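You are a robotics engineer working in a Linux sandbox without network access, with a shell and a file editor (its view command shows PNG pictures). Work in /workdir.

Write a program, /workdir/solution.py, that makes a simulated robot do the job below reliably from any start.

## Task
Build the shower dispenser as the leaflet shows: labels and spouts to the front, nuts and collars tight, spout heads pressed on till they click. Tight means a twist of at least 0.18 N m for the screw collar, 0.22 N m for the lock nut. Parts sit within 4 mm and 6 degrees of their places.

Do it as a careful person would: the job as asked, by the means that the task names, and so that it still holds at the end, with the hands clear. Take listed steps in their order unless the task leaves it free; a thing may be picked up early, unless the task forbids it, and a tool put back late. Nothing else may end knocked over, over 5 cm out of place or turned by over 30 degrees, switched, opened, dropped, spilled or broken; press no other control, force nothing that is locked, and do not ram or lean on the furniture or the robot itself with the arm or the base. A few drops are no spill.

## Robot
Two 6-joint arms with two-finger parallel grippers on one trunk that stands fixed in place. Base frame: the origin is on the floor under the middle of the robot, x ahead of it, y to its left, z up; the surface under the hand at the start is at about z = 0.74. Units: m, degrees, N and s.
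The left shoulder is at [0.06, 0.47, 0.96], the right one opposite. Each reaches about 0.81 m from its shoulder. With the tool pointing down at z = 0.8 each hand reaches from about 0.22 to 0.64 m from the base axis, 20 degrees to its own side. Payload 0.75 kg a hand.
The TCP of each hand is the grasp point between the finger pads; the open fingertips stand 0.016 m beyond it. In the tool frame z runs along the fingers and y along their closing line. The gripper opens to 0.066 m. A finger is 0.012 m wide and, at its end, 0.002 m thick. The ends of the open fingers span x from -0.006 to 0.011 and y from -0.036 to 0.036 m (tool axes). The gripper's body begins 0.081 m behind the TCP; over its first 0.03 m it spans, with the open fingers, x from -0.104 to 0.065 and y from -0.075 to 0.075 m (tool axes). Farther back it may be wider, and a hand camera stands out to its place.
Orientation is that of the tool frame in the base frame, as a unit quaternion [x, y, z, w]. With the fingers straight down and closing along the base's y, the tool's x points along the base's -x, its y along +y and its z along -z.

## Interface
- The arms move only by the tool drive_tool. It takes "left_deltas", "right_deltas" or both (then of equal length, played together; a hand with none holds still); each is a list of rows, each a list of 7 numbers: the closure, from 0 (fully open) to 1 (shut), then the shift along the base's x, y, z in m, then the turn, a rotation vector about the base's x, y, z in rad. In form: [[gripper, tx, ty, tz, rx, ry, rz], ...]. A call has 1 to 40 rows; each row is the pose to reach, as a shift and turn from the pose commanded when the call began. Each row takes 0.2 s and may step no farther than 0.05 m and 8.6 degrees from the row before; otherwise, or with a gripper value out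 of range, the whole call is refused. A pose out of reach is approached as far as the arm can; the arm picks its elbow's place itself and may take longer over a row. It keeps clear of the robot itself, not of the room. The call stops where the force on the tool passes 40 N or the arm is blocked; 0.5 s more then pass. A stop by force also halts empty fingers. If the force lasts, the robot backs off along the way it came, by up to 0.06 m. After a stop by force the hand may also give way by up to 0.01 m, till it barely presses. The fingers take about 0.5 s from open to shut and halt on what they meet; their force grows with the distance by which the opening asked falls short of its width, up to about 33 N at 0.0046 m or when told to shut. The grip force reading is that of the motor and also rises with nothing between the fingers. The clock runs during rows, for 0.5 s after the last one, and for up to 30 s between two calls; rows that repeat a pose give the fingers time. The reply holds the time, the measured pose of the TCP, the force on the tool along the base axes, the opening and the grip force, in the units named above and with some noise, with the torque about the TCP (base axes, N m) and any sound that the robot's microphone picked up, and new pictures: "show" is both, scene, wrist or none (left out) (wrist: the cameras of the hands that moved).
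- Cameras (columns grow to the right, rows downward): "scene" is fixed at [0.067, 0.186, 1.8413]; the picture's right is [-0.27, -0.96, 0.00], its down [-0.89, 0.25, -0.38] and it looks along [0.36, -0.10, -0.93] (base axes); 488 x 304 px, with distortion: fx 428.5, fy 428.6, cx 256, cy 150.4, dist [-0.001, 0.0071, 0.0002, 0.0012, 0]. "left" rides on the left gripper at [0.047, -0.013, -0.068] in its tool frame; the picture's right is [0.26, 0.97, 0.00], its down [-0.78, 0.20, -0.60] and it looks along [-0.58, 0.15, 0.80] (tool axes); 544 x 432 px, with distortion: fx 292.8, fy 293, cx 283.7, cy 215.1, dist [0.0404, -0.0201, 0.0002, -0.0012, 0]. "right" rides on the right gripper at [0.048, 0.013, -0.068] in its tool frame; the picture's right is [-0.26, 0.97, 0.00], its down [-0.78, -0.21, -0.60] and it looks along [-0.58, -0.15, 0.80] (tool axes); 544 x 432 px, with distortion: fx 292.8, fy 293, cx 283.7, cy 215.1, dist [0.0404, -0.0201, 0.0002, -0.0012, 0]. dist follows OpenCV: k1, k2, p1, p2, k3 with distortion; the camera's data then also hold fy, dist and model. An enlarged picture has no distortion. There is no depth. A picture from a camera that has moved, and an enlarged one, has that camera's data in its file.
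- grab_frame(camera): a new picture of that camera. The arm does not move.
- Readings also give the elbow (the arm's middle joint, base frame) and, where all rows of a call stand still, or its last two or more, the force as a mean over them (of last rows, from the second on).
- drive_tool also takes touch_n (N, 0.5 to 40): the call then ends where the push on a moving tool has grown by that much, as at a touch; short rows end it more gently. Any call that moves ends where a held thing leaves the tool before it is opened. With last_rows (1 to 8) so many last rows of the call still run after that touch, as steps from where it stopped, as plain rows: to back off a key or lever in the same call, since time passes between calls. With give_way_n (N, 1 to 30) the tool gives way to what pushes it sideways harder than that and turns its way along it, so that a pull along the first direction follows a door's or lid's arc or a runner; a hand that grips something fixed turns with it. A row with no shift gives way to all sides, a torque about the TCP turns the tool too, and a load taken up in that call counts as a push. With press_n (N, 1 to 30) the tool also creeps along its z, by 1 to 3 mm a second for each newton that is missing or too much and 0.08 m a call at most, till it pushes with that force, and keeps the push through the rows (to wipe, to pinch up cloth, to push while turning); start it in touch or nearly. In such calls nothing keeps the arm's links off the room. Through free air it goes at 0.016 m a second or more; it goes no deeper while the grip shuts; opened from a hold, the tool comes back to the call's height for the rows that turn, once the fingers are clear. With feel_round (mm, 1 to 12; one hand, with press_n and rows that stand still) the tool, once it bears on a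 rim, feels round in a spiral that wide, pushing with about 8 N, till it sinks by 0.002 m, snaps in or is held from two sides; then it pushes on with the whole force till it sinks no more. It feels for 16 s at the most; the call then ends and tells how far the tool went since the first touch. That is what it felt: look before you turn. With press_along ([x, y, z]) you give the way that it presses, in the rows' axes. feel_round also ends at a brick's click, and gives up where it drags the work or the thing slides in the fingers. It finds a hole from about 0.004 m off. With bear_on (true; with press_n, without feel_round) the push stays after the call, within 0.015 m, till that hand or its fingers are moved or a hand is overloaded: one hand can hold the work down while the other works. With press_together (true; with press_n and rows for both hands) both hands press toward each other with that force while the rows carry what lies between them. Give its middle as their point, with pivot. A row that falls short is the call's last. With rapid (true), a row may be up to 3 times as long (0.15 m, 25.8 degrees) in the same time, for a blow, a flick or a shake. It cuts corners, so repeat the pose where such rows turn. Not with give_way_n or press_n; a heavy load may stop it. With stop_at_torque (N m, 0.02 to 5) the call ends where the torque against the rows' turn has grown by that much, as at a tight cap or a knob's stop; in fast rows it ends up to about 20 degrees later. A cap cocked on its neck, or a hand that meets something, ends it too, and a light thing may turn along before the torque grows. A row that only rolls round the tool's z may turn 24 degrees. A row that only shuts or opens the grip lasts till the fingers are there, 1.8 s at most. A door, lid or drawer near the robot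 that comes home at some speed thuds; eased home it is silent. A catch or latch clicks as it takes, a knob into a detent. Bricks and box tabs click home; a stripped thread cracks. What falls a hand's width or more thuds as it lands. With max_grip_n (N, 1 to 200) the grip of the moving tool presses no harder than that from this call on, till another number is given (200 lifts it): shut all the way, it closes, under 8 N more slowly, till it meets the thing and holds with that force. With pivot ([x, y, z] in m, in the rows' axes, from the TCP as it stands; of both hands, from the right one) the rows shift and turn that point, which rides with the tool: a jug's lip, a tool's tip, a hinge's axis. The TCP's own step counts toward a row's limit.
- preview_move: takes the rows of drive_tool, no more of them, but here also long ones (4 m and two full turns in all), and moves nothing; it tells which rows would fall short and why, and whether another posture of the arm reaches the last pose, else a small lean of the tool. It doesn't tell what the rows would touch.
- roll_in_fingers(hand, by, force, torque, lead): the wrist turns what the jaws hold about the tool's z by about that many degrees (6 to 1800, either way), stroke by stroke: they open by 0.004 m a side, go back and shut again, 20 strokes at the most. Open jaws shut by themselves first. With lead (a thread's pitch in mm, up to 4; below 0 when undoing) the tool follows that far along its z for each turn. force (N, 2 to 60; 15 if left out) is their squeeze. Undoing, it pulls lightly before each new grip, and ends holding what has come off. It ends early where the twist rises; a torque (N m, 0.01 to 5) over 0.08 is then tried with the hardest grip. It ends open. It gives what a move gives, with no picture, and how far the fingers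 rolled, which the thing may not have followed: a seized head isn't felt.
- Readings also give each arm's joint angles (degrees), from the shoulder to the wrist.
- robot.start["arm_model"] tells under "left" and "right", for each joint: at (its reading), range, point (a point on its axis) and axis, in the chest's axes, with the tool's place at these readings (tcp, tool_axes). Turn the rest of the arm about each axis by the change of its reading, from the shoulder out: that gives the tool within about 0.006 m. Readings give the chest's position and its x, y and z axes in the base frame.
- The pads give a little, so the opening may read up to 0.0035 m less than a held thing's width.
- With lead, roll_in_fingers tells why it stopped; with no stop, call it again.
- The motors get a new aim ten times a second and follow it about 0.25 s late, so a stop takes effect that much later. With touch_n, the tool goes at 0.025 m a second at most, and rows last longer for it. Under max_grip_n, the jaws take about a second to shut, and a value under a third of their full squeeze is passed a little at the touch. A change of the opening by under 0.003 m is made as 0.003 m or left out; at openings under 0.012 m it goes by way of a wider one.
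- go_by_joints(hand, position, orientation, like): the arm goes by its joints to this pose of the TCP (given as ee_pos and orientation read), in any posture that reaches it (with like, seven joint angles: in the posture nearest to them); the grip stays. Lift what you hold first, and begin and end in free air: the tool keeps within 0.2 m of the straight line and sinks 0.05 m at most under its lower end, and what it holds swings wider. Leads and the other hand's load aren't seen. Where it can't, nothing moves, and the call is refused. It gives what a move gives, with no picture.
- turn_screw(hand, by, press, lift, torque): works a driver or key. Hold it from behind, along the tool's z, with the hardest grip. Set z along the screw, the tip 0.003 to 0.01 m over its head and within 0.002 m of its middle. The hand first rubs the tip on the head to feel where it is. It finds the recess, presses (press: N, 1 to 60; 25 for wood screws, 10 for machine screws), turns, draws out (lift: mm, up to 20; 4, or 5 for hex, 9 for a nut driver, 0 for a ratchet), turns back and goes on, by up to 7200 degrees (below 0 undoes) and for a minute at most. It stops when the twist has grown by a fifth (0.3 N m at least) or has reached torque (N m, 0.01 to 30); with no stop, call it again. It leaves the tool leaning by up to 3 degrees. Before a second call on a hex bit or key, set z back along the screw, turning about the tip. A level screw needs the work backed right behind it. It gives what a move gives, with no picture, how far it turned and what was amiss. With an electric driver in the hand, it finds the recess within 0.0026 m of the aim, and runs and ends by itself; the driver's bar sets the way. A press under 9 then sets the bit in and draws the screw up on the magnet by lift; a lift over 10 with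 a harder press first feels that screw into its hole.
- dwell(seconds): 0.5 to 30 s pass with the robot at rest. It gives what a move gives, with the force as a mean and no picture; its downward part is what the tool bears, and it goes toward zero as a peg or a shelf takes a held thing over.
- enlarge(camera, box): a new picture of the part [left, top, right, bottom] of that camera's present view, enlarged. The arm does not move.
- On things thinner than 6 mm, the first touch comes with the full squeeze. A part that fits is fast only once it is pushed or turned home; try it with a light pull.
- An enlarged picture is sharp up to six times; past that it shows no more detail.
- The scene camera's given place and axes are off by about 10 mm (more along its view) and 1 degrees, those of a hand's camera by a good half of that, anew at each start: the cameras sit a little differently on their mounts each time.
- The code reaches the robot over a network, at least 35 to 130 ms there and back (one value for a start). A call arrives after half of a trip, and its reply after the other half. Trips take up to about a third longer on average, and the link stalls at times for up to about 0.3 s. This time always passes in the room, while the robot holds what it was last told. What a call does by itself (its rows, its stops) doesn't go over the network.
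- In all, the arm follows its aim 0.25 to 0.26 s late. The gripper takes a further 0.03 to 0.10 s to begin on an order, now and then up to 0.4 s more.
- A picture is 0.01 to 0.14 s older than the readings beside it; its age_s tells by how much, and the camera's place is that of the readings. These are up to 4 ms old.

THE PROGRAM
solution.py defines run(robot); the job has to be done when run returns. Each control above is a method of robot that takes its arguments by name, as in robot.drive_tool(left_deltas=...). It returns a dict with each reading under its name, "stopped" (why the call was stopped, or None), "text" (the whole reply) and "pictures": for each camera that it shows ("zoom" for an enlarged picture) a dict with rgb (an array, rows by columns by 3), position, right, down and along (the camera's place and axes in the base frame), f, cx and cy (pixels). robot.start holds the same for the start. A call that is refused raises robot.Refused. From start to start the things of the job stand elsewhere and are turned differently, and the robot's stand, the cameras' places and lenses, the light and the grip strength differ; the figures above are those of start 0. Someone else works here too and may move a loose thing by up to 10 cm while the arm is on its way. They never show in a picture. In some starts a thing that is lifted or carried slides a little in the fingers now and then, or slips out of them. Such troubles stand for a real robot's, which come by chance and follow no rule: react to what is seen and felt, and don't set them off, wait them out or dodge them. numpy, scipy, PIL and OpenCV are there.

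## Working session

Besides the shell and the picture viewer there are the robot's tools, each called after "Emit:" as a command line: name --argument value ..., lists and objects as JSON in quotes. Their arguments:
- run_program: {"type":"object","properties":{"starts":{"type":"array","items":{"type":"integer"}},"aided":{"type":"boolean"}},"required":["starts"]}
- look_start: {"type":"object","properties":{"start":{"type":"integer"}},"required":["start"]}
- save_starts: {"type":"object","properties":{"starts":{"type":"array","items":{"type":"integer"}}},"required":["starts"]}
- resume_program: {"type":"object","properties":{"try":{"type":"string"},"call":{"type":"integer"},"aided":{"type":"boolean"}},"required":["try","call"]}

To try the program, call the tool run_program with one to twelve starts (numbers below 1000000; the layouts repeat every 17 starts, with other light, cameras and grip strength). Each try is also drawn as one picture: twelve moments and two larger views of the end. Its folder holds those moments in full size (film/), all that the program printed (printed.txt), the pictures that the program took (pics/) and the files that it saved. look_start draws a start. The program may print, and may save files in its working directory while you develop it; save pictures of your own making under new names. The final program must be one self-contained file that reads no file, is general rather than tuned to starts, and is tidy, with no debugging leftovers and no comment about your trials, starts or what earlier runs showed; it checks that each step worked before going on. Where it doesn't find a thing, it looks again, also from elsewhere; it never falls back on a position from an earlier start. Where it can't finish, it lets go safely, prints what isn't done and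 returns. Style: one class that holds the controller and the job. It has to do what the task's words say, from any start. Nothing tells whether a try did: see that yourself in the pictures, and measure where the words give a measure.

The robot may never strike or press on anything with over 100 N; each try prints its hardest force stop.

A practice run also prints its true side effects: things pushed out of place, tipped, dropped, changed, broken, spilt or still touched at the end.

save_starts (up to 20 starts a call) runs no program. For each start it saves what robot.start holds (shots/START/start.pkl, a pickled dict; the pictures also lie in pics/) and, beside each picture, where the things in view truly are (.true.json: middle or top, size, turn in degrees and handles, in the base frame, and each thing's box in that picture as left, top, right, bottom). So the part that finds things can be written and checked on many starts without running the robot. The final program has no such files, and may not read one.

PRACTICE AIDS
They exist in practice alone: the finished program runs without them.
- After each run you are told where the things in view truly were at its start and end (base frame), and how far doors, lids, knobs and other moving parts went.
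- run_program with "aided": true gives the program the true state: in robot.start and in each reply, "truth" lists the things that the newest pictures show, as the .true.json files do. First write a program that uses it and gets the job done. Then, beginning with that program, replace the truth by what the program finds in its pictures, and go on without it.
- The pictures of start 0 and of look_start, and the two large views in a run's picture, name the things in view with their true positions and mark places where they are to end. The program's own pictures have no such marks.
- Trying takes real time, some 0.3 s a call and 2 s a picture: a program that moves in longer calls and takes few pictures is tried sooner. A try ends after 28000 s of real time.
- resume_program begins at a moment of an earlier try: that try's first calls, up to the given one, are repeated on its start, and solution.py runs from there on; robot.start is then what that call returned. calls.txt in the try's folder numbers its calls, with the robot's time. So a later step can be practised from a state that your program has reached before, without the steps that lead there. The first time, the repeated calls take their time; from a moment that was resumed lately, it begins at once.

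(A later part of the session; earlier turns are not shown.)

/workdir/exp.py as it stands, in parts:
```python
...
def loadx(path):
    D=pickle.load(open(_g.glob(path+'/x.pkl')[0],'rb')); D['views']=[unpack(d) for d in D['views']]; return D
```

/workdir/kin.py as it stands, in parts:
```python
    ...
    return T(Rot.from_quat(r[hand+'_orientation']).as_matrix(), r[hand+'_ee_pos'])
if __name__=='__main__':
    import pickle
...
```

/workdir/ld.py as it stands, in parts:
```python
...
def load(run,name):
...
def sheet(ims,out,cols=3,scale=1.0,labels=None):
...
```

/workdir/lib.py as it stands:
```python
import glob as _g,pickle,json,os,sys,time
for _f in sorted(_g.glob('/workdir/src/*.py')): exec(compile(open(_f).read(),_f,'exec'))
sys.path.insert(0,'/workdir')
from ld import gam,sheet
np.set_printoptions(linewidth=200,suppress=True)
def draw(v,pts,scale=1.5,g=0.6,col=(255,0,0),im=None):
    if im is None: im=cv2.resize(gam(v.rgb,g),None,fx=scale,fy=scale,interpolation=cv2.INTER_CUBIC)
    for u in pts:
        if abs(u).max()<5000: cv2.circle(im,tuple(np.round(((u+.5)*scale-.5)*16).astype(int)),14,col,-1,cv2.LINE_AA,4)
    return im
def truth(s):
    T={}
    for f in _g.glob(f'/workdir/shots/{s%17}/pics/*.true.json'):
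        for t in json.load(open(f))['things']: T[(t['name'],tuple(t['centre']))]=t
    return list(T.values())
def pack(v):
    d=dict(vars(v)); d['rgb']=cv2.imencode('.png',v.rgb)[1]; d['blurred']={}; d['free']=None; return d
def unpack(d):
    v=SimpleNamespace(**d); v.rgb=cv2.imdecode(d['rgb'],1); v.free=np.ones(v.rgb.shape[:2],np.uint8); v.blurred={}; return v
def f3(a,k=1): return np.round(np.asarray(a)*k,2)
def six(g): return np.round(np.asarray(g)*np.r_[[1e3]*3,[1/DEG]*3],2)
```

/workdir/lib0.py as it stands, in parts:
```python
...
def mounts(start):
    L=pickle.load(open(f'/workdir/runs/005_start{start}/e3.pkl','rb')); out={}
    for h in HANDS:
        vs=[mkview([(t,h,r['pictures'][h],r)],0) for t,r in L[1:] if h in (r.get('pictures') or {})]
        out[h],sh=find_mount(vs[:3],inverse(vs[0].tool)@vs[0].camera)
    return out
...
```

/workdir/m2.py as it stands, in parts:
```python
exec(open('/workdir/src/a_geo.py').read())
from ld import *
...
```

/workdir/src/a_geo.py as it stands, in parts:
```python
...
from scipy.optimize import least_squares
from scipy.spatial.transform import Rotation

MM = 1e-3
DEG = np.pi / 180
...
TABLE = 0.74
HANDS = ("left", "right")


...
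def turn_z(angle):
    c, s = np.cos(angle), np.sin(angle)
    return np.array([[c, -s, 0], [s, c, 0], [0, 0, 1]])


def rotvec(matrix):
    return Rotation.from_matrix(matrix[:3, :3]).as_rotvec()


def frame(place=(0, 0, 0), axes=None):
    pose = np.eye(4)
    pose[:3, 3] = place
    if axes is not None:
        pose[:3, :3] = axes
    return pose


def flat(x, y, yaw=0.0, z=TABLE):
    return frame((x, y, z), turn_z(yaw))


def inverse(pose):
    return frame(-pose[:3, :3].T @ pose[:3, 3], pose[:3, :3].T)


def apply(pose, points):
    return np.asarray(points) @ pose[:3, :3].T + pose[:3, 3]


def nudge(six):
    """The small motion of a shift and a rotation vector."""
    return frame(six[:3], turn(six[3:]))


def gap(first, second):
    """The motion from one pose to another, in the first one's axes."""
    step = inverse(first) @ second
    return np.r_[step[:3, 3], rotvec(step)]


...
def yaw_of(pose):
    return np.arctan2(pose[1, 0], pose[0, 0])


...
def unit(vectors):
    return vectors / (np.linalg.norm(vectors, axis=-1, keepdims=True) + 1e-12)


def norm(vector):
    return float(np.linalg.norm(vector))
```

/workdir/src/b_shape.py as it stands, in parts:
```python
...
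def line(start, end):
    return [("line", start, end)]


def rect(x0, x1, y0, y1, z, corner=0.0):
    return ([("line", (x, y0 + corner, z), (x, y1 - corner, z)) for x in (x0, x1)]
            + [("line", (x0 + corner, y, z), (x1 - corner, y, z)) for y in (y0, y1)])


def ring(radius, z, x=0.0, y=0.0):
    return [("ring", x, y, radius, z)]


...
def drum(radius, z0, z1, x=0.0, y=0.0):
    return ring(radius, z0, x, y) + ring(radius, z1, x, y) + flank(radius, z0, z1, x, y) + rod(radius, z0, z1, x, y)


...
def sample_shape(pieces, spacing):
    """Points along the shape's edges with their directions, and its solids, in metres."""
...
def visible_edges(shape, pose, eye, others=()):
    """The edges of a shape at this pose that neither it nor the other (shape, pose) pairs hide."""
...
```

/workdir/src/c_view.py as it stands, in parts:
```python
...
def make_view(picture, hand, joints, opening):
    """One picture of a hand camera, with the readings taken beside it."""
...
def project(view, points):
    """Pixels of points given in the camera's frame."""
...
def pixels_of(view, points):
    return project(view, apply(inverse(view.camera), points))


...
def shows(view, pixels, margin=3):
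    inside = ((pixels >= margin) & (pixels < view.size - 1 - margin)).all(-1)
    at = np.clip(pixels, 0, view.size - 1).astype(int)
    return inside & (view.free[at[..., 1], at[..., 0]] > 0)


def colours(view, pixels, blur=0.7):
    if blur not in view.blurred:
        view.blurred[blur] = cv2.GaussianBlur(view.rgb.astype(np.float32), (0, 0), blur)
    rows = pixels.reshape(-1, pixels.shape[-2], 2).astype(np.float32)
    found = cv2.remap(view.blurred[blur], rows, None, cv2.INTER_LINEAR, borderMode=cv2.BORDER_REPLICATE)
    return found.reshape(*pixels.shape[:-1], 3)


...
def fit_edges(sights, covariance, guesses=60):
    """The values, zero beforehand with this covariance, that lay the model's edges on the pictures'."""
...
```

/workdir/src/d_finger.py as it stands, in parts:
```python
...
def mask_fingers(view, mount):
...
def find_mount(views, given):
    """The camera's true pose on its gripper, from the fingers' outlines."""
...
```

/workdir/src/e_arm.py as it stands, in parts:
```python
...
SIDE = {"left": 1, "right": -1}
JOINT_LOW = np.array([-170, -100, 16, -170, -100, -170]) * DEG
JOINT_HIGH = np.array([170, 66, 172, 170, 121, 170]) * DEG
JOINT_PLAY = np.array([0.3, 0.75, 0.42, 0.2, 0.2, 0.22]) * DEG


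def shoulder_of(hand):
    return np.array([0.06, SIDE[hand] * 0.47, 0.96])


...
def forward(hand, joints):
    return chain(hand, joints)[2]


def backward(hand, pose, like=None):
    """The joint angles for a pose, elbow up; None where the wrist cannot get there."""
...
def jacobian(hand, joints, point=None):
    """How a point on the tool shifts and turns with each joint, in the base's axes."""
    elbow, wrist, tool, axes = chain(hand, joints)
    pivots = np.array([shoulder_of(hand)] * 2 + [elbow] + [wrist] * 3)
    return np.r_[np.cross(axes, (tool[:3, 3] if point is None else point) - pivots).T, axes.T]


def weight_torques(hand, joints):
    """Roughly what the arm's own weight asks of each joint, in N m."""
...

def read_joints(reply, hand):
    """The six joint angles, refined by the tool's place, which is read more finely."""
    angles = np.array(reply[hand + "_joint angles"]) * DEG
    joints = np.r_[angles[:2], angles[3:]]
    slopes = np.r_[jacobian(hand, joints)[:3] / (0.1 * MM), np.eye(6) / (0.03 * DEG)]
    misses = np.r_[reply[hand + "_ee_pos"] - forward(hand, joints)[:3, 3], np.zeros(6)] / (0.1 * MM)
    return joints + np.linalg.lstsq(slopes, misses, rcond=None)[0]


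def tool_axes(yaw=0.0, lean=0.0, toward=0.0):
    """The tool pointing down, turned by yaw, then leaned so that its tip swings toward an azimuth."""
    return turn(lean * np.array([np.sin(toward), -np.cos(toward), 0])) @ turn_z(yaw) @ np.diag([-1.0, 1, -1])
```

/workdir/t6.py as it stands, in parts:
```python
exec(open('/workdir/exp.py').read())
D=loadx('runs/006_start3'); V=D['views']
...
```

View /workdir/v/a.png

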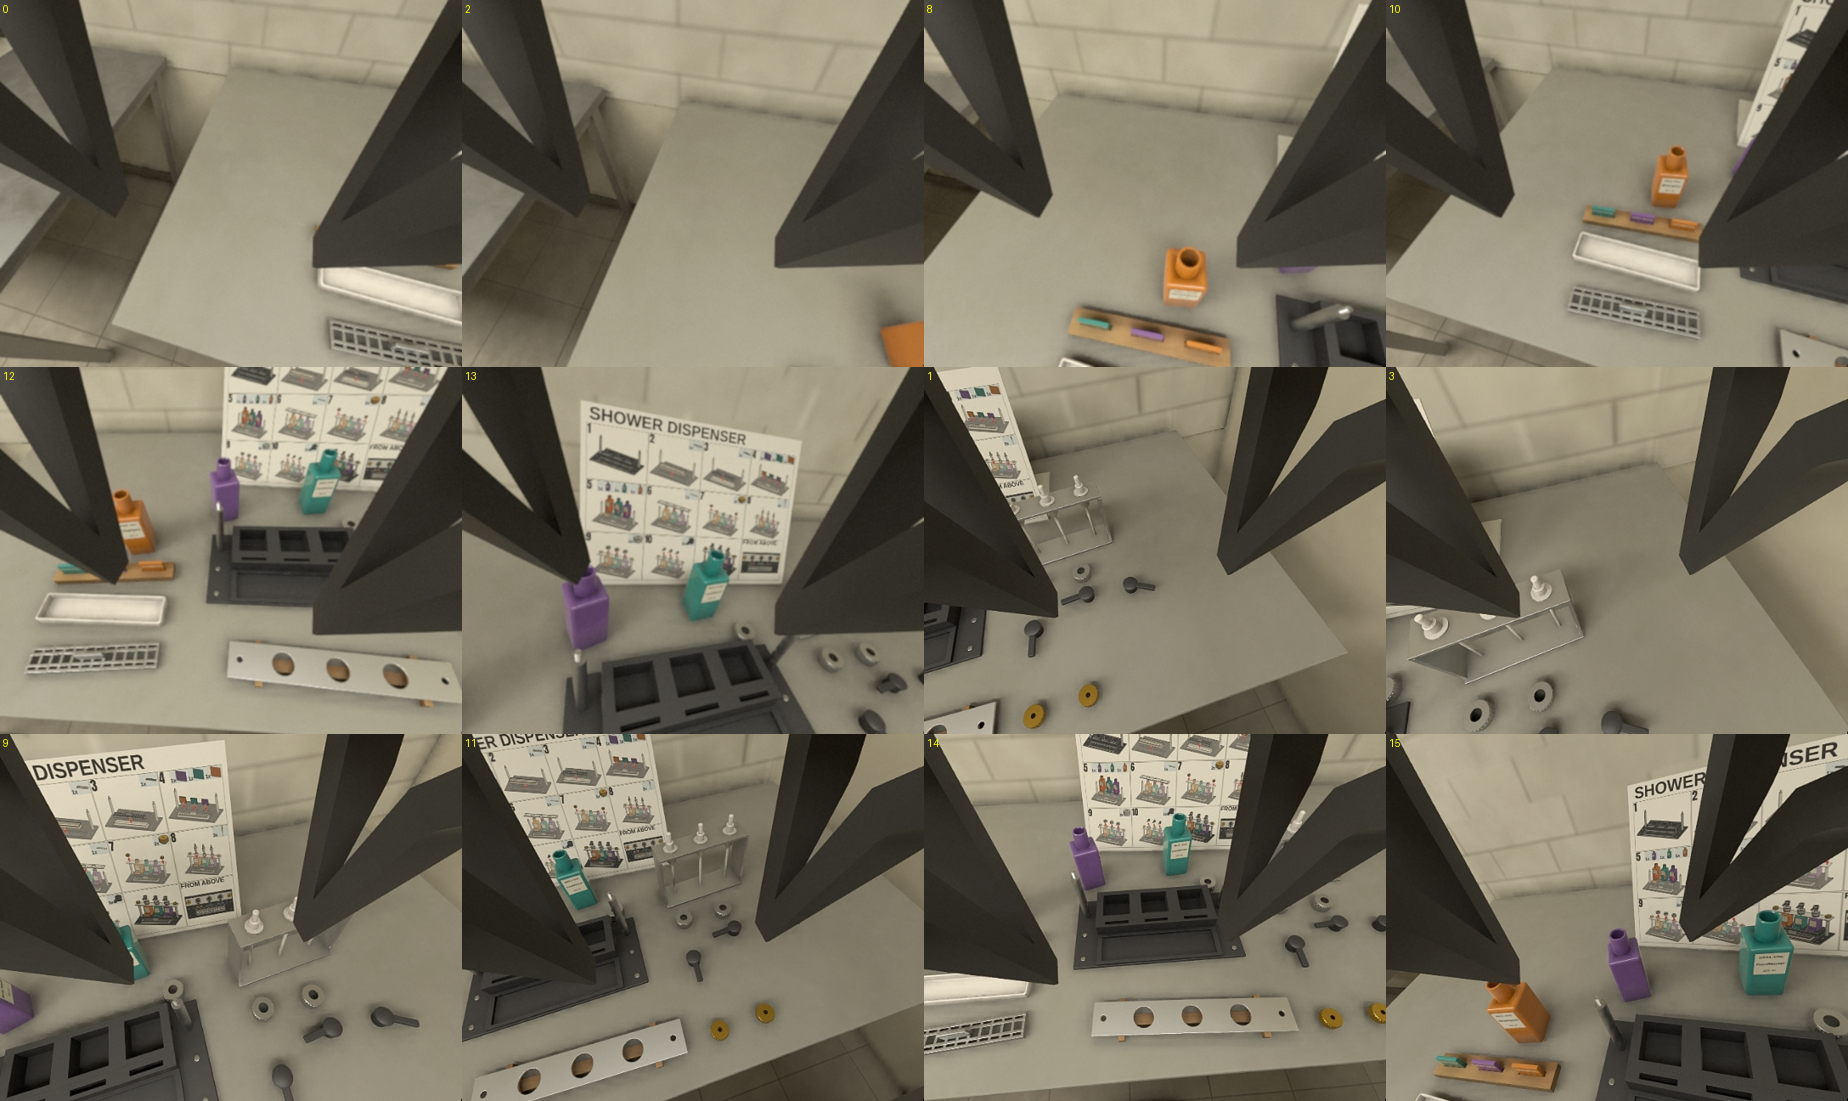

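```bash
cd /workdir; cat > src/f_parts.py <<'E'
# ---------------------------------------------------------------- the parts, in millimetres
# Every part stands on z = 0 with its front toward -x.

POCKETS = (72, 0, -72)
POSTS = (132, -132)


def base_pieces():
    pieces = rect(-110.5, 37, -151, 151, 7) + box(-110.5, 37, -151, 151, 0, 7)
    pieces += line((-50, -108, 36), (-50, 108, 36)) + line((34, -110, 36), (34, 110, 36))
    pieces += rect(-104.2, -55.7, -101.5, 101.5, 12) + rect(-104.2, -55.7, -101.5, 101.5, 7)
    pieces += line((-110, -109.5, 12), (-110, 109.5, 12))
    pieces += box(-50, -25, -108, 108, 0, 36) + box(25, 34, -110, 110, 0, 36)
    pieces += box(-110, -104.2, -109.5, 109.5, 0, 12) + box(-55.7, -50, -109.5, 109.5, 0, 12)
    for s in (-1, 1):
        pieces += line((-50, s * 108, 36), (-33, s * 108, 36)) + line((-33, s * 110, 36), (34, s * 110, 36))
        pieces += line((-110, s * 109.5, 12), (-50, s * 109.5, 12)) + box(-110, -50, s * 101.5, s * 109.5, 0, 12)
        pieces += box(-33, 34, s * 25, s * 47, 0, 36) + box(-33, 34, s * 97, s * 110, 0, 36)
        pieces += ring(3.5, 7.8, -95, s * 135) + ring(3.5, 7.8, -45, s * 135)
        pieces += drum(7, 7, 112.5, 0, s * 132) + drum(3.2, 112.5, 125, 0, s * 132)
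    for y in POCKETS:
        pieces += rect(-25, 25, y - 25, y + 25, 36) + rect(-25, 25, y - 25, y + 25, 7)
        pieces += rect(-45, -38.8, y - 21.5, y + 21.5, 36)
    return pieces
E
cat > t7.py <<'E'
exec(open('/workdir/exp.py').read())
def prep(path):
    D=loadx(path); V=D['views']; M={}
    for h in HANDS:
        vs=[v for v in V if v.hand==h]
        M[h],sh=find_mount(vs[:5],D['given'][h])
    for v in V: mask_fingers(v,M[v.hand]); v.camera=forward(v.hand,v.joints)@M[v.hand]
    return V,M
GX,GY=np.meshgrid(np.arange(.15,.8,.003),np.arange(-.65,.65,.003),indexing='ij')
def top(v,h):
    px=pixels_of(v,np.stack([GX,GY,GX*0+h],-1)); return colours(v,px,1.0),shows(v,px)
BASE=sample_shape(base_pieces(),4)
if __name__=='__main__':
  ims=[]
  for st in range(9):
    V,M=prep(f'runs/006_start{st}'); pickle.dump(M,open(f'runs/006_start{st}/M.pkl','wb'))
    out=[]
    for v in V:
        c,ok=top(v,.75); g=c.mean(2); lev=np.percentile(g[ok],60); dark=np.clip((.7-g/lev)/.2,0,1)
        f=np.where(ok,2*dark-1,0).astype(np.float32); best=(-9,)
        for yaw in np.arange(-30,31,3)*DEG:
            a,b=np.meshgrid(np.arange(-45,46)*3.,np.arange(-65,66)*3.,indexing='ij'); lx=a*np.cos(yaw)+b*np.sin(yaw); ly=-a*np.sin(yaw)+b*np.cos(yaw)
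            ins=(abs(lx)<74)&(abs(ly)<151); sur=~ins&((lx>-90)&(lx<74)&(abs(ly)<170))
            k=(ins/ins.sum()-.6*sur/sur.sum()).astype(np.float32)
            s=cv2.filter2D(f,-1,k,borderType=cv2.BORDER_CONSTANT); i=np.unravel_index(s.argmax(),s.shape)
            best=max(best,(s[i],GX[i],GY[i],yaw))
        out.append((best,v))
    for h in HANDS:
        (s,x,y,yaw),v=max([o for o in out if o[1].hand==h],key=lambda o:o[0][0])
        B=flat(x,y,yaw)@frame((.037,0,0)); t0=time.time()
        pl=lambda p:inverse(v.camera)@B@nudge(p)
        f=fit_edges([(v,lambda p:visible_edges(BASE,B@nudge(p),v.camera[:3,3]),pl)],[.008,.008,.012,2.5*DEG,2.5*DEG,2*DEG],300)
        print(st,h,[v is w for w in V].index(True),round(s,2),f3([*B[:2,3],yaw/DEG]),six(f.values),round(f.share,2),f.count,round(time.time()-t0,1))
        p,_=visible_edges(BASE,B@nudge(f.values),v.camera[:3,3]); px=project(v,apply(pl(f.values),p)); ims.append(draw(v,px[shows(v,px)],1)[::-1,::-1][150:])
  sheet(ims,'v/a.png',cols=4,scale=.85)
E
time python t7.py
```

```text
0 left 12 1.39 [ 0.41  0.01 -3.  ] [ 3.63  2.96 -4.02 -2.13  3.16  0.64] 0.59 941 0.1
0 right 14 1.34 [0.45 0.05 0.  ] [ 0.61  0.19  8.57  0.77 -2.63  0.38] 0.63 879 0.1
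1 left 12 0.87 [ 0.49 -0.13  0.  ] [-1.36 -1.72 10.51 -0.2  -0.65 -0.64] 0.56 525 0.1
1 right 14 1.35 [ 0.5 -0.1  3. ] [ 2.48 -1.33 10.32  0.58 -3.01 -0.23] 0.55 903 0.1
2 left 12 1.32 [ 0.44  0.01 -3.  ] [ 1.58 -0.95  8.17 -1.55 -2.36  0.04] 0.52 887 0.1
2 right 14 1.33 [0.45 0.01 3.  ] [ 4.83  5.27  2.25 -3.4  -2.48 -1.37] 0.65 914 0.1
3 left 12 0.99 [ 0.53 -0.08  0.  ] [ 3.1  -0.44  1.06 -0.81  0.72 -0.3 ] 0.6 709 0.1
3 right 14 1.37 [ 0.54 -0.07  3.  ] [ 4.21 -0.25  4.59 -1.59 -0.58 -1.39] 0.71 947 0.1
4 left 12 1.39 [0.41 0.13 3.  ] [ 3.21  0.44 -8.69 -1.8   3.29 -1.88] 0.65 1067 0.1
4 right 14 0.82 [ 0.44  0.1  -6.  ] [ 7.68 23.3   3.05 -0.91 -1.98  0.13] 0.35 550 0.1
5 left 12 1.16 [ 0.48 -0.03 -3.  ] [ 4.37  0.78  0.17 -0.88  0.52  1.09] 0.69 798 0.1
5 right 14 1.34 [ 0.48 -0.02  0.  ] [ 2.86 -2.36 -2.9   0.19  1.89 -0.82] 0.65 983 0.1
6 left 12 1.35 [0.41 0.07 0.  ] [ 3.79 -1.84 -9.13 -2.32  3.77  0.13] 0.63 1021 0.1
6 right 14 1.18 [0.41 0.09 3.  ] [ 1.96  1.78 -0.48  0.68  2.32 -0.25] 0.56 786 0.1
7 left 12 1.32 [ 0.47 -0.02  3.  ] [ 5.49  1.07 -7.83 -2.15  3.04  0.25] 0.65 910 0.1
7 right 14 1.39 [ 0.46 -0.04  0.  ] [  4.95   2.83 -10.98  -0.67   4.2   -1.51] 0.6 1080 0.1
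8 left 12 1.23 [ 0.45 -0.05 -3.  ] [ 4.8  -2.58  1.3   4.33 -3.36  0.73] 0.53 799 0.1
8 right 14 1.31 [ 0.43 -0.05  3.  ] [ 3.4   0.94 -0.56  1.4   0.35 -0.43] 0.62 906 0.1
real	0m25.813s
user	0m27.027s
sys	0m0.441s
```

View /workdir/v/a.png

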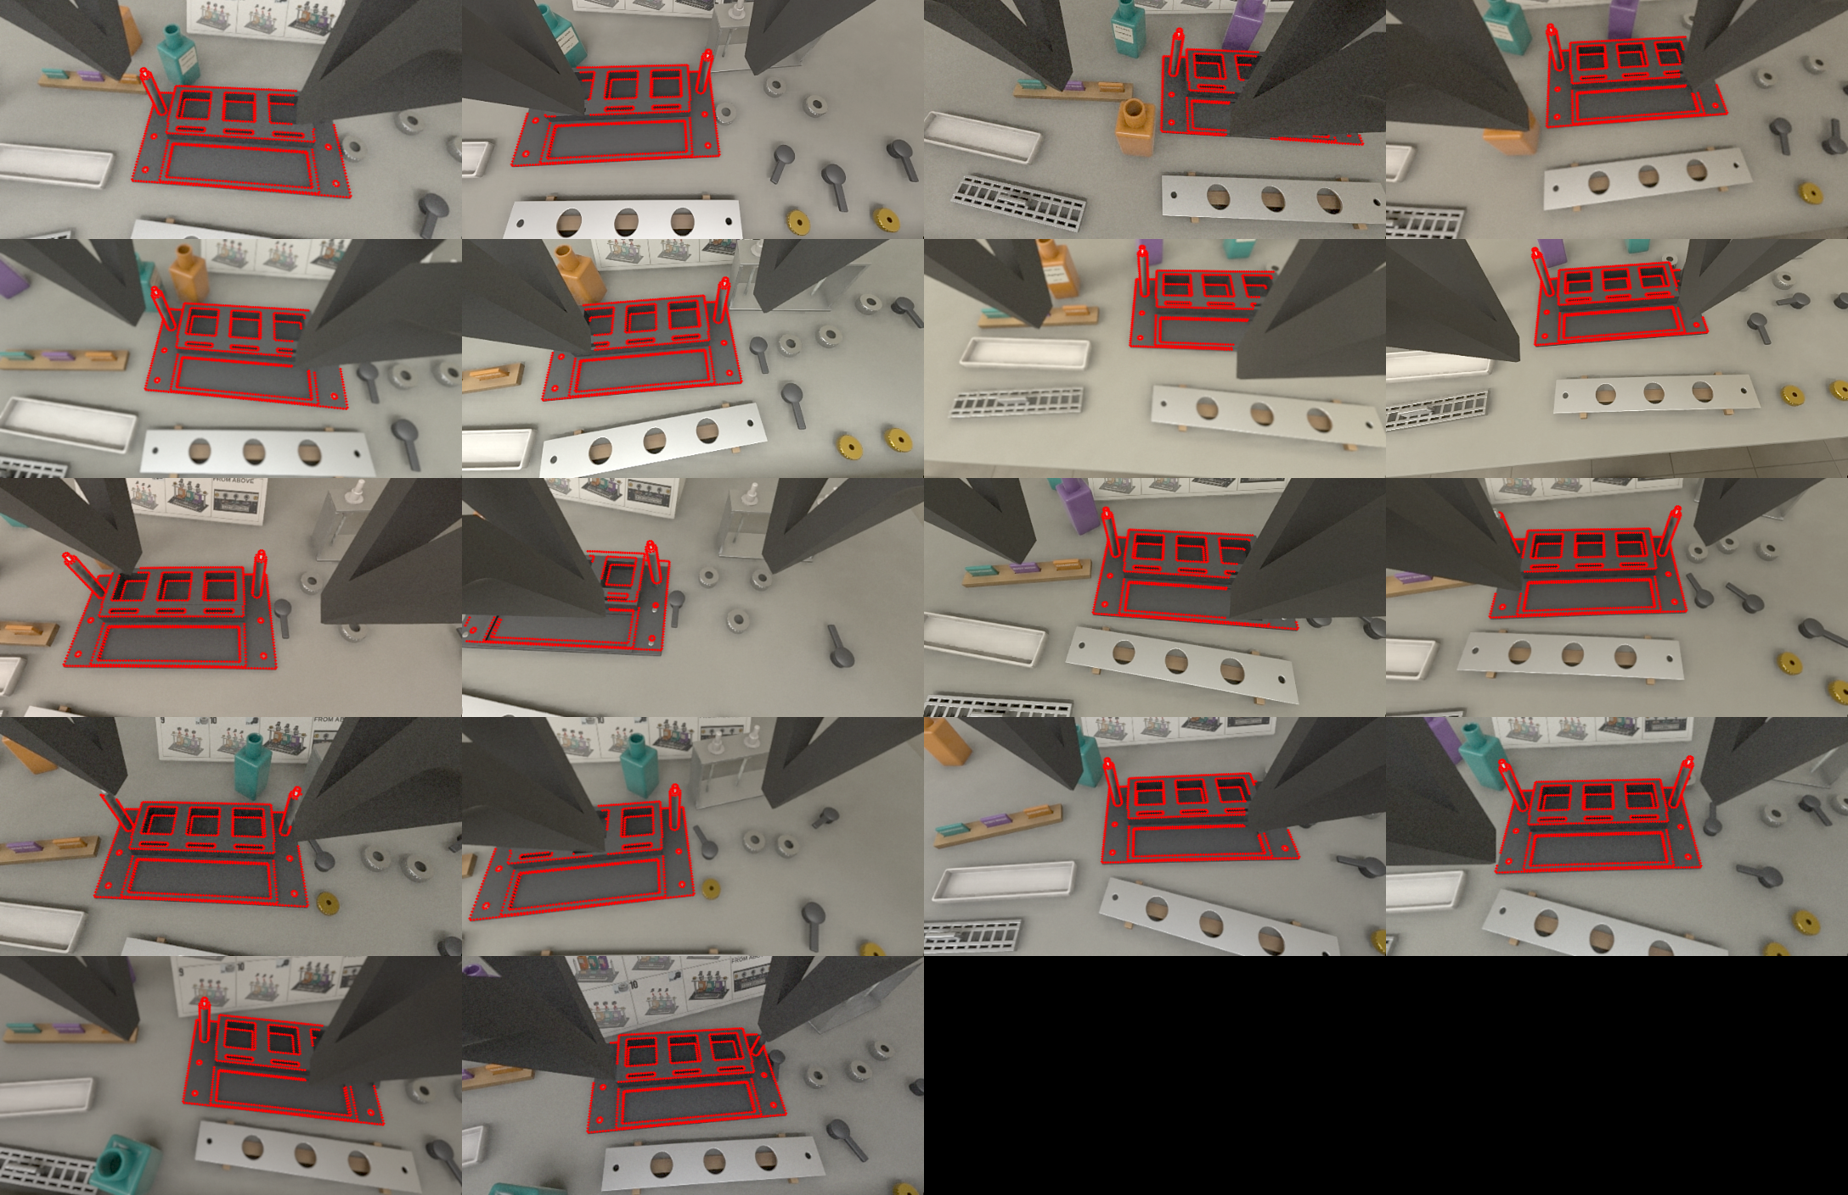

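```bash
cd /workdir; python - <<'E'
s=open('src/e_arm.py').read()
s=s.replace("JOINT_PLAY = np.array([0.3, 0.75, 0.42, 0.2, 0.2, 0.22]) * DEG\n","""JOINT_PLAY = np.array([0.27, 0.7, 0.4, 0.15, 0.15, 0.15]) * DEG
JOINT_SAG = np.array([0, 0.75, 0.35, 0, 0, 0]) * DEG
ERROR_SPREAD = np.r_[[3 * DEG] * 6, np.array([0.01, 0.2, 0.3, 0.7, 0.7, 0.01]) * DEG, [0.4 * MM] * 3, [0.3 * DEG] * 3]
""")
s=s.replace('def read_joints','''def joint_errors(hand, joints, errors):
    """How far the true joints stand from their readings: fixed offsets and bending under weight."""
    return errors[:6] + errors[6:12] * weight_torques(hand, joints)


def within_limits(joints):
    return joints is not None and bool(np.all((joints > JOINT_LOW) & (joints < JOINT_HIGH))) and joints[4] > 12 * DEG


def read_joints''')
s+='''

def joint_path(hand, start, end, step=0.034, count=1):
    """Joint angles along the way from start to end, near enough to each other to be rows."""
    poses = [forward(hand, start + (end - start) * share) for share in np.linspace(0, 1, 9)]
    gaps = np.array([gap(*pair) for pair in zip(poses, poses[1:])])
    shift, swing = (8 * np.linalg.norm(part, axis=1).max() for part in (gaps[:, :3], gaps[:, 3:]))
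    count = int(np.ceil(max(count, shift / step, swing / (3.2 * step))))
    return [start + (end - start) * (index + 1) / count for index in range(count)]
'''
open('src/e_arm.py','w').write(s)
E
cat > src/g_find.py <<'E'
# ---------------------------------------------------------------- finding things on the table

def level_grid(middle, half, cell):
    """The places of a grid on the table: rows run along x, columns along y."""
    axes = [centre + np.arange(-round(size / cell), round(size / cell) + 1) * cell for centre, size in zip(middle, half)]
    return np.stack(np.meshgrid(*axes, indexing="ij"), -1)


def from_above(view, grid, height, blur=0.7):
    """The picture's colours laid on a level grid, and where the picture shows that grid."""
    pixels = pixels_of(view, np.concatenate([grid, np.full_like(grid[..., :1], height)], -1))
    return colours(view, pixels, blur), shows(view, pixels)


def rough_base(view):
    """The score and pose of the best match for the base's dark outline."""
    cell = 3 * MM
    grid = level_grid((0.48, 0), (0.33, 0.55), cell)
    picture, seen = from_above(view, grid, TABLE + 0.01)
    if seen.sum() < 500:
        return 0.0, None
    grey = picture.mean(2)
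    dark = np.clip((0.7 - grey / np.percentile(grey[seen], 65)) / 0.2, 0, 1)
    votes = np.where(seen, 2 * dark - 1, 0).astype(np.float32)
    around = level_grid((0, 0), (0.2, 0.2), cell) / MM
    matches = []
    for yaw in np.arange(-24, 25, 3) * DEG:
        x, y = np.moveaxis(around @ turn_z(yaw)[:2, :2], -1, 0)
        inside = (abs(x + 37) < 74) & (abs(y) < 151)
        beside = ~inside & (x > -127) & (x < 37) & (abs(y) < 170)
        scores = cv2.filter2D(votes, -1, inside / inside.sum() - 0.6 * beside / beside.sum(), borderType=0)
        matches.append((float(scores.max()), *grid.reshape(-1, 2)[scores.argmax()], yaw))
    score, x, y, yaw = max(matches)
    return score, flat(x, y, yaw)
E
cat > src/h_ctrl.py <<'E'
# ---------------------------------------------------------------- the controller and the job

class DispenserJob:
    """Drives the two arms, keeps track of where things are, and builds the dispenser."""

    def __init__(self, robot):
        self.robot = robot
        self.reply, self.joints = None, {}
        self.note(robot.start)
        self.aims = {hand: self.joints[hand] - JOINT_SAG for hand in HANDS}
        self.closures = {hand: 0.0 for hand in HANDS}
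        self.errors = {hand: np.zeros(len(ERROR_SPREAD)) for hand in HANDS}
        self.drifts = {hand: np.zeros(6) for hand in HANDS}
        self.mounts = {}
        for hand in HANDS:
            picture = robot.start["pictures"][hand]
            camera = frame(picture["position"], np.c_[picture["right"], picture["down"], picture["along"]])
            self.mounts[hand] = inverse(forward(hand, self.joints[hand])) @ camera
        self.base = None
        self.sightings = []

    # ------------------------------------------------------------ where the hands are

    def note(self, reply):
        if "left_ee_pos" in reply:
            self.reply = reply
            self.joints = {hand: read_joints(reply, hand) for hand in HANDS}
        return reply

    def tool(self, hand, joints=None):
        """The tool's true pose at these readings."""
        joints = self.joints[hand] if joints is None else joints
        return forward(hand, joints + joint_errors(hand, joints, self.errors[hand]) + self.drifts[hand])

    def mount(self, hand):
        return self.mounts[hand] @ nudge(self.errors[hand][12:])

    def joints_for(self, hand, pose, like=None):
        """The readings at which the tool truly has this pose; None if it is out of reach."""
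        joints = backward(hand, pose, like)
        if joints is None:
            return None
        joints = joints - joint_errors(hand, joints, self.errors[hand]) - self.drifts[hand]
        return joints if within_limits(joints) else None

    # ------------------------------------------------------------ moving

    def rows_for(self, hand, path):
        """Rows that lead the joints along a path, each aim ahead of its joint by the friction's play."""
        origin, last = forward(hand, self.aims[hand]), self.joints[hand]
        aim, rows = self.aims[hand], []
        for joints in path:
            moved = abs(joints - last) > 0.04 * DEG
            aim = np.where(moved, joints - JOINT_SAG + np.sign(joints - last) * JOINT_PLAY, aim)
            last = np.where(moved, joints, last)
            pose = forward(hand, aim)
            step = np.r_[self.closures[hand], pose[:3, 3] - origin[:3, 3], rotvec(pose @ inverse(origin))]
            rows.append(step.tolist())
        return rows, aim

    def drive(self, paths, free=True, **options):
        """Follow paths of joint readings; free says that the hands end up touching nothing."""
        length = max(len(path) for path in paths.values())
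        for first in range(0, length, 20):
            planned = {hand: self.rows_for(hand, [path[min(index, len(path) - 1)]
                                                  for index in range(first, min(first + 20, length))])
                       for hand, path in paths.items()}
            reply = self.note(self.robot.drive_tool(**{hand + "_deltas": planned[hand][0] for hand in paths}, **options))
            for hand, (_, aim) in planned.items():
                rest = self.joints[hand] - JOINT_SAG
                play = 0 if reply["stopped"] else JOINT_PLAY + 0.15 * DEG if free else np.pi
                self.aims[hand] = np.clip(aim, rest - play, rest + play)
            if reply["stopped"]:
                break
        return reply

    def swing(self, goals, **options):
        """Move one or both hands by their joints to these readings."""
        count = max(len(joint_path(hand, self.joints[hand], goal)) for hand, goal in goals.items())
        return self.drive({hand: joint_path(hand, self.joints[hand], goal, count=count) + [goal]
                           for hand, goal in goals.items()}, **options)

    def set_fingers(self, openings, **options):
        for hand, opening in openings.items():
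            self.closures[hand] = float(np.clip(1 - opening / FULL_OPENING, 0, 1))
        return self.drive({hand: [self.joints[hand]] * 3 for hand in openings}, free=False, **options)

    # ------------------------------------------------------------ looking

    def look(self, hand, box=None):
        """A picture from this hand's camera, or an enlarged part of it."""
        if box is None:
            picture = self.note(self.robot.grab_frame(camera=hand))["pictures"][hand]
        else:
            picture = self.robot.enlarge(camera=hand, box=[int(side) for side in box])["pictures"]["zoom"]
        return self.locate_view(make_view(picture, hand, self.joints[hand], self.reply[hand + "_gripper_width"]))

    def locate_view(self, view):
        view.camera = self.tool(view.hand, view.joints) @ self.mount(view.hand)
        mask_fingers(view, self.mounts[view.hand])
        return view

    def viewpoint(self, hand, point, axes, distance, slope=(-0.02, -0.42)):
        """The pose with these axes from which the camera shows a point at this distance and slope."""
        spot = apply(self.mount(hand), unit(np.r_[slope, 1.0]) * distance)
        return frame(point - axes @ spot, axes)

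    # ------------------------------------------------------------ calibration

    def sight_base(self, view, spread, guess=None):
        """Fit the base in a picture; a good fit is kept for the calibration."""
        guess = self.base if guess is None else guess
        eye = view.camera[:3, 3]
        fit = fit_edges([(view, lambda values: visible_edges(BASE, guess @ nudge(values), eye),
                          lambda values: inverse(view.camera) @ guess @ nudge(values))], spread, 200)
        if fit.share < 0.45 or fit.count < 250:
            return None
        seen = inverse(view.camera) @ guess @ nudge(fit.values)
        covariance = 30 * np.linalg.inv(fit.information) + np.diag(np.r_[[0.2 * MM] * 3, [0.05 * DEG] * 3] ** 2)
        pose = view.camera @ seen
        slopes = np.kron(np.eye(2), pose[:3, :3].T) @ jacobian(view.hand, view.joints, pose[:3, 3])
        covariance += slopes @ slopes.T * (0.1 * DEG) ** 2
        self.sightings.append(SimpleNamespace(hand=view.hand, joints=view.joints, seen=seen,
                                              weights=np.linalg.cholesky(np.linalg.inv(covariance)).T))
        return pose

    def calibrate(self):
        """Find the base's place and the arms' errors that explain all sightings of the base."""
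        def unpack(values):
            return flat(*values[:3]), dict(zip(HANDS, values[3:].reshape(2, -1) * ERROR_SPREAD))

        def misses(values):
            base, errors = unpack(values)
            found = [values[3:]]
            for sighting, torques in zip(self.sightings, loads):
                hand = sighting.hand
                joints = sighting.joints + errors[hand][:6] + errors[hand][6:12] * torques
                camera = forward(hand, joints) @ self.mounts[hand] @ nudge(errors[hand][12:])
                miss = sighting.weights @ gap(camera @ sighting.seen, base)
                found.append(miss / (1 + miss @ miss / 25) ** 0.25)
            return np.concatenate(found)

        loads = [weight_torques(sighting.hand, sighting.joints) for sighting in self.sightings]
        start = np.r_[self.base[:2, 3], yaw_of(self.base), *(self.errors[hand] / ERROR_SPREAD for hand in HANDS)]
        self.base, self.errors = unpack(least_squares(misses, start, x_scale="jac", max_nfev=12).x)
        self.drifts = {hand: np.zeros(6) for hand in HANDS}

    def find_mounts(self):
        """Find where the cameras truly sit on the grippers."""
        self.swing({hand: self.joints_for(hand, frame((0.5, SIDE[hand] * 0.5, 1.08), tool_axes())) for hand in HANDS})
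        views = []
        for opening in (0.034, 0.05, FULL_OPENING):
            self.set_fingers({hand: opening for hand in HANDS})
            views += [self.look(hand) for hand in HANDS]
        for hand in HANDS:
            self.mounts[hand], _ = find_mount([view for view in views if view.hand == hand], self.mounts[hand])

    def park_joints(self, hand):
        return self.joints_for(hand, frame((0.3, SIDE[hand] * 0.47, 1.08), tool_axes()))

    def first_sight(self, hand):
        """Look for the base from above the table's middle until a picture shows it well."""
        side = SIDE[hand]
        wide = np.r_[8 * MM, 8 * MM, 12 * MM, 2.5 * DEG, 2.5 * DEG, 2 * DEG]
        spots = [(0.45, 0.0), (0.45, 0.1 * side), (0.5, -0.08 * side), (0.4, 0.2 * side), (0.55, 0.1 * side)]
        if self.base is not None:
            spots.insert(0, apply(self.base, (-0.035, 0, 0))[:2])
        for _ in range(8):
            spot = np.r_[spots.pop(0), TABLE]
            spots.append(spot[:2] + (0.02, 0.03 * side))
            poses = [self.viewpoint(hand, spot, tool_axes(-side * 12 * DEG, lean * DEG, -side * 60 * DEG), 0.38)
                     for lean in range(0, 60, 5)]
            goals = [self.joints_for(hand, pose) for pose in poses]
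            self.swing({hand: next(goal for goal in goals if goal is not None and goal[2] > 30 * DEG)})
            view = self.look(hand)
            score, guess = rough_base(view)
            if score < 0.5:
                continue
            pose = self.sight_base(view, wide, guess) if score > 1.0 else None
            if pose is not None:
                self.base = flat(*pose[:2, 3], yaw_of(pose)) if self.base is None else self.base
                self.calibrate()
                return
            spots.insert(0, apply(guess, (-0.035, 0, 0))[:2])
        raise RuntimeError("the dispenser's base was not found")
E
python - <<'E'
s=open('/workdir/src/a_geo.py').read()
s=s.replace('HANDS = ("left", "right")','HANDS = ("left", "right")\nFULL_OPENING = 0.066')
s=s.replace('''def rotvec(matrix):
    return Rotation.from_matrix(matrix[:3, :3]).as_rotvec()''','''def rotvec(matrix):
    return cv2.Rodrigues(np.ascontiguousarray(matrix[:3, :3]))[0].ravel()''').replace('from scipy.spatial.transform import Rotation\n','')
open('/workdir/src/a_geo.py','w').write(s)
open('/workdir/src/f_parts.py','a').write('\n\nBASE = sample_shape(base_pieces(), 4)\n')
E
python - <<'E'
import cv2,numpy as np
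for a in (1e-3,1e-4,1e-5,1e-6,1e-7): print(cv2.Rodrigues(cv2.Rodrigues(np.array([a,0,0.]))[0])[0].ravel())
E
```

```text
[0.001 0.    0.   ]
[9.99999997e-05 0.00000000e+00 0.00000000e+00]
[0. 0. 0.]
[0. 0. 0.]
[0. 0. 0.]
```

```bash
cd /workdir; python - <<'E'
s=open('/workdir/src/a_geo.py').read()
s=s.replace('''    return cv2.Rodrigues(np.ascontiguousarray(matrix[:3, :3]))[0].ravel()''','''    sine = np.array([matrix[2, 1] - matrix[1, 2], matrix[0, 2] - matrix[2, 0], matrix[1, 0] - matrix[0, 1]]) / 2
    angle = np.arctan2(norm(sine), (np.trace(matrix[:3, :3]) - 1) / 2)
    if angle > 3:
        return cv2.Rodrigues(np.ascontiguousarray(matrix[:3, :3]))[0].ravel()
    return sine / np.sinc(angle / np.pi)''')
open('/workdir/src/a_geo.py','w').write(s)
E
cat > devjob.py <<'E'
exec(open('/workdir/lib.py').read())
class Dev(DispenserJob):
    def __init__(s,robot):
        sys.stdout=open('log.txt','w',buffering=1); s.views=[]; s.t0=time.time(); s.tag=''; s.extra={}
        super().__init__(robot)
    def look(s,hand,box=None):
        v=super().look(hand,box); v.tag=s.tag; v.lag=s.aims[hand]+JOINT_SAG-s.joints[hand]; s.views.append(v); return v
    def zoom_at(s,hand,P,k):
        p=s.robot.start['pictures'][hand]; c=apply(inverse(s.tool(hand)@s.mount(hand)),P)
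        u=p['cx']+p['f']*c[0]/c[2]; v=p['cy']+p['f']*c[1]/c[2]; w,h=544/k/2,432/k/2
        u=np.clip(u,w,544-w); v=np.clip(v,h,432-h); return s.look(hand,[u-w,v-h,u+w,v+h])
    def save(s,name='x'):
        pickle.dump(dict(views=[pack(v) for v in s.views],sightings=s.sightings,mounts=s.mounts,errors=s.errors,base=s.base,extra=s.extra),open(name+'.pkl','wb'))
def loadx(path):
    D=pickle.load(open(_g.glob(path+'/x.pkl')[0],'rb')); D['views']=[unpack(d) for d in D['views']]; return D
def which(robot):
    p=robot.start['left_ee_pos']+robot.start['right_ee_pos'] if isinstance(robot.start['left_ee_pos'],list) else np.r_[robot.start['left_ee_pos'],robot.start['right_ee_pos']]
    P=[pickle.load(open(f'/workdir/shots/{s}/start.pkl','rb')) for s in range(17)]
    return int(np.argmin([norm(np.r_[q['left_ee_pos'],q['right_ee_pos']]-p) for q in P]))
CORN=np.array([(x,y,z) for x in (-.104,.07) for y in (-.075,.075) for z in (-.06,-.13)]+[(0,-.035,.016),(0,.035,.016)])
E
cat > solution.py <<'E'
exec(open('/workdir/devjob.py').read())
def run(robot):
    j=Dev(robot); st=which(robot); rng=np.random.default_rng(st)
    try:
        j.find_mounts()
        def good(h,M):
            q=j.joints_for(h,M); c=apply(M,CORN)
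            return q if q is not None and q[2]>26*DEG and c[:,2].min()>.92 and c[:,0].max()<j.base[0,3]+.13 and c[:,0].min()>.15 and M[2,3]<1.12 else None
        def go(h,q):
            P=joint_path(h,j.joints[h],q)
            if min(apply(j.tool(h,p),CORN)[:,2].min() for p in P)<.91: j.swing({h:j.joints_for(h,frame((.33,SIDE[h]*.2,1.05),tool_axes()))})
            j.swing({h:q},show='none')
        for h in HANDS:
            j.first_sight(h); print(h,'base',f3(j.base[:3,3],1e3),f3(j.errors[h][:6]/DEG))
            for k in range(18):
                for t in range(2000):
                    P=apply(j.base,(-.03,rng.uniform(-.05,.1)*SIDE[h],.02)); d=P-shoulder_of(h); az=np.arctan2(d[1],d[0])
                    M=j.viewpoint(h,P,tool_axes(az+rng.uniform(-110,110)*DEG,rng.uniform(0,50)*DEG,az+rng.uniform(-50,50)*DEG),rng.uniform(.2,.36))
                    q=good(h,M)
                    if q is not None: break
                go(h,q); v=j.look(h); B=j.base.copy()
                p=j.sight_base(v,np.r_[[4*MM]*3,[1*DEG]*3])
                print(h,f3(q/DEG),None if p is None else six(gap(B,p)),round(time.time()-j.t0,1))
                if p is not None and (k<5 or k%4==1): j.calibrate()
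            print(h,'base',f3(j.base[:3,3],1e3),f3(j.errors[h]/ERROR_SPREAD))
            if st==0:
                T=truth(0); seen=set()
                for t in T+[dict(name='lock nut',centre=[.215,-.235,.749],size=[.05,.05,.02])]:
                    P=np.array(t['centre']); n=t['name']
                    if (P[1]>0)!=(h=='left') or n in seen or 'yoke' in n or n.startswith(('cond','body wash flask','shampoo sign')): continue
                    seen.add(n); j.tag=n; d=P-shoulder_of(h); az=np.arctan2(d[1],d[0])
                    for el,a0 in ((80,0),(35,0),(35,70),(35,-70)):
                        best=None
                        for t_ in range(1500):
                            M=j.viewpoint(h,P,tool_axes(az+rng.uniform(-130,130)*DEG,rng.uniform(0,60)*DEG,rng.uniform(-180,180)*DEG),rng.uniform(.2,.45))
                            q=good(h,M)
                            if q is None: continue
                            r=P-(M@j.mount(h))[:3,3]; w=np.array([np.cos(a0*DEG)*np.cos(el*DEG),np.sin(a0*DEG)*np.cos(el*DEG),-np.sin(el*DEG)])
                            c=norm(unit(r)-w)+norm(r)
                            if best is None or c<best[0]: best=(c,q,norm(r))
                        go(h,best[1]); j.set_fingers({h:FULL_OPENING}); j.zoom_at(h,P,float(np.clip(best[2]*432/293/(max(t['size'])*1.25+.02),1,6)))
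                j.tag=''
            go(h,j.park_joints(h))
    finally: j.save()
E
```

```text
(no output)
```

Emit:
run_program --starts '[0,3,4]'

```text
start 0: the program ran to its end; ended at 362 s after 211 calls; force stops 0; side effects: none; picture: runs/008_start0/film.png
truly, at the start (base frame, m): shampoo flask middle [0.588, 0.272, 0.805], turned -104.0 degrees; shampoo sign middle [0.489, 0.234, 0.761], turned -92.0 degrees; pump insert middle [0.506, -0.152, 0.824], turned -86.0 degrees; conditioner flask middle [0.513, 0.137, 0.805], turned -35.0 degrees; conditioner sign middle [0.495, 0.374, 0.761], turned -92.0 degrees; pump insert middle [0.51, -0.212, 0.824], turned -86.0 degrees; body wash flask middle [0.433, 0.513, 0.805], turned -67.0 degrees; body wash sign middle [0.492, 0.304, 0.761], turned -92.0 degrees; pump insert middle [0.514, -0.271, 0.824], turned -86.0 degrees; locking yoke middle [0.251, 0.011, 0.754], turned -93.0 degrees; drip pan middle [0.34, 0.317, 0.749], turned -92.0 degrees; drip grid middle [0.226, 0.327, 0.754], turned -77.0 degrees; screw collar middle [0.391, -0.139, 0.749], turned -87.0 degrees; spout head middle [0.311, -0.209, 0.751], turned -127.0 degrees; screw collar middle [0.4, -0.295, 0.749], turned -59.0 degrees; spout head middle [0.278, -0.281, 0.751], turned -98.0 degrees
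truly, at the end (base frame, m): shampoo flask middle [0.588, 0.272, 0.805], turned -104.0 degrees; shampoo sign middle [0.489, 0.234, 0.761], turned -92.0 degrees; pump insert middle [0.506, -0.152, 0.824], turned -86.0 degrees; conditioner flask middle [0.513, 0.137, 0.805], turned -35.0 degrees; conditioner sign middle [0.495, 0.374, 0.761], turned -92.0 degrees; pump insert middle [0.51, -0.212, 0.824], turned -86.0 degrees; body wash flask middle [0.433, 0.513, 0.805], turned -67.0 degrees; body wash sign middle [0.492, 0.304, 0.761], turned -92.0 degrees; pump insert middle [0.514, -0.271, 0.824], turned -86.0 degrees; locking yoke middle [0.251, 0.011, 0.754], turned -93.0 degrees; drip pan middle [0.34, 0.317, 0.749], turned -92.0 degrees; drip grid middle [0.226, 0.327, 0.754], turned -77.0 degrees; screw collar middle [0.391, -0.139, 0.749], turned -87.0 degrees; spout head middle [0.311, -0.209, 0.751], turned -127.0 degrees; screw collar middle [0.4, -0.295, 0.749], turned -59.0 degrees; spout head middle [0.278, -0.281, 0.751], turned -98.0 degrees

start 3: the program ran to its end; ended at 158 s after 97 calls; force stops 0; side effects: none; picture: runs/008_start3/film.png
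truly, at the start (base frame, m): shampoo flask middle [0.548, 0.217, 0.805], turned -81.0 degrees; shampoo sign middle [0.483, 0.18, 0.761], turned -86.0 degrees; pump insert middle [0.606, -0.324, 0.824], turned -86.0 degrees; conditioner flask middle [0.661, -0.129, 0.805], turned -84.0 degrees; conditioner sign middle [0.473, 0.319, 0.761], turned -86.0 degrees; pump insert middle [0.61, -0.384, 0.824], turned -86.0 degrees; body wash flask middle [0.637, 0.058, 0.805], turned 18.0 degrees; body wash sign middle [0.478, 0.249, 0.761], turned -86.0 degrees; pump insert middle [0.615, -0.444, 0.824], turned -86.0 degrees; locking yoke middle [0.331, -0.107, 0.754], turned -93.0 degrees; drip pan middle [0.407, 0.247, 0.749], turned -90.0 degrees; drip grid middle [0.334, 0.237, 0.754], turned -86.0 degrees; screw collar middle [0.597, -0.19, 0.749], turned -100.0 degrees; spout head middle [0.423, -0.308, 0.751], turned -94.0 degrees; screw collar middle [0.528, -0.319, 0.749], turned 123.0 degrees; spout head middle [0.473, -0.388, 0.751], turned -175.0 degrees
truly, at the end (base frame, m): shampoo flask middle [0.548, 0.217, 0.805], turned -81.0 degrees; shampoo sign middle [0.483, 0.18, 0.761], turned -86.0 degrees; pump insert middle [0.606, -0.324, 0.824], turned -86.0 degrees; conditioner flask middle [0.661, -0.129, 0.805], turned -84.0 degrees; conditioner sign middle [0.473, 0.319, 0.761], turned -86.0 degrees; pump insert middle [0.61, -0.384, 0.824], turned -86.0 degrees; body wash flask middle [0.637, 0.058, 0.805], turned 18.0 degrees; body wash sign middle [0.478, 0.249, 0.761], turned -86.0 degrees; pump insert middle [0.615, -0.444, 0.824], turned -86.0 degrees; locking yoke middle [0.331, -0.107, 0.754], turned -93.0 degrees; drip pan middle [0.407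, 0.247, 0.749], turned -90.0 degrees; drip grid middle [0.334, 0.237, 0.754], turned -86.0 degrees; screw collar middle [0.597, -0.19, 0.749], turned -100.0 degrees; spout head middle [0.423, -0.308, 0.751], turned -94.0 degrees; screw collar middle [0.528, -0.319, 0.749], turned 123.0 degrees; spout head middle [0.473, -0.388, 0.751], turned -175.0 degrees

start 4: the program ran to its end; ended at 172 s after 101 calls; force stops 0; side effects: none; picture: runs/008_start4/film.png
truly, at the start (base frame, m): shampoo flask middle [0.513, 0.26, 0.805], turned -91.0 degrees; shampoo sign middle [0.372, 0.35, 0.761], turned -92.0 degrees; pump insert middle [0.535, -0.146, 0.824], turned -90.0 degrees; conditioner flask middle [0.623, 0.495, 0.805], turned 82.0 degrees; conditioner sign middle [0.377, 0.49, 0.761], turned -92.0 degrees; pump insert middle [0.535, -0.206, 0.824], turned -90.0 degrees; body wash flask middle [0.477, 0.505, 0.805], turned 119.0 degrees; body wash sign middle [0.374, 0.42, 0.761], turned -92.0 degrees; pump insert middle [0.535, -0.266, 0.824], turned -90.0 degrees; locking yoke middle [0.236, 0.156, 0.754], turned -98.0 degrees; drip pan middle [0.313, 0.44, 0.749], turned -90.0 degrees; drip grid middle [0.245, 0.427, 0.754], turned -82.0 degrees; screw collar middle [0.455, -0.094, 0.749], turned -88.0 degrees; spout head middle [0.394, -0.039, 0.751], turned -92.0 degrees; screw collar middle [0.456, -0.187, 0.749], turned 6.0 degrees; spout head middle [0.222, -0.113, 0.751], turned -84.0 degrees
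truly, at the end (base frame, m): shampoo flask middle [0.513, 0.26, 0.805], turned -91.0 degrees; shampoo sign middle [0.372, 0.35, 0.761], turned -92.0 degrees; pump insert middle [0.535, -0.146, 0.824], turned -90.0 degrees; conditioner flask middle [0.623, 0.495, 0.805], turned 82.0 degrees; conditioner sign middle [0.377, 0.49, 0.761], turned -92.0 degrees; pump insert middle [0.535, -0.206, 0.824], turned -90.0 degrees; body wash flask middle [0.477, 0.505, 0.805], turned 119.0 degrees; body wash sign middle [0.374, 0.42, 0.761], turned -92.0 degrees; pump insert middle [0.535, -0.266, 0.824], turned -90.0 degrees; locking yoke middle [0.236, 0.156, 0.754], turned -98.0 degrees; drip pan middle [0.313, 0.44, 0.749], turned -90.0 degrees; drip grid middle [0.245, 0.427, 0.754], turned -82.0 degrees; screw collar middle [0.455, -0.094, 0.749], turned -88.0 degrees; spout head middle [0.394, -0.039, 0.751], turned -92.0 degrees; screw collar middle [0.456, -0.187, 0.749], turned 6.0 degrees; spout head middle [0.222, -0.113, 0.751], turned -84.0 degrees
```

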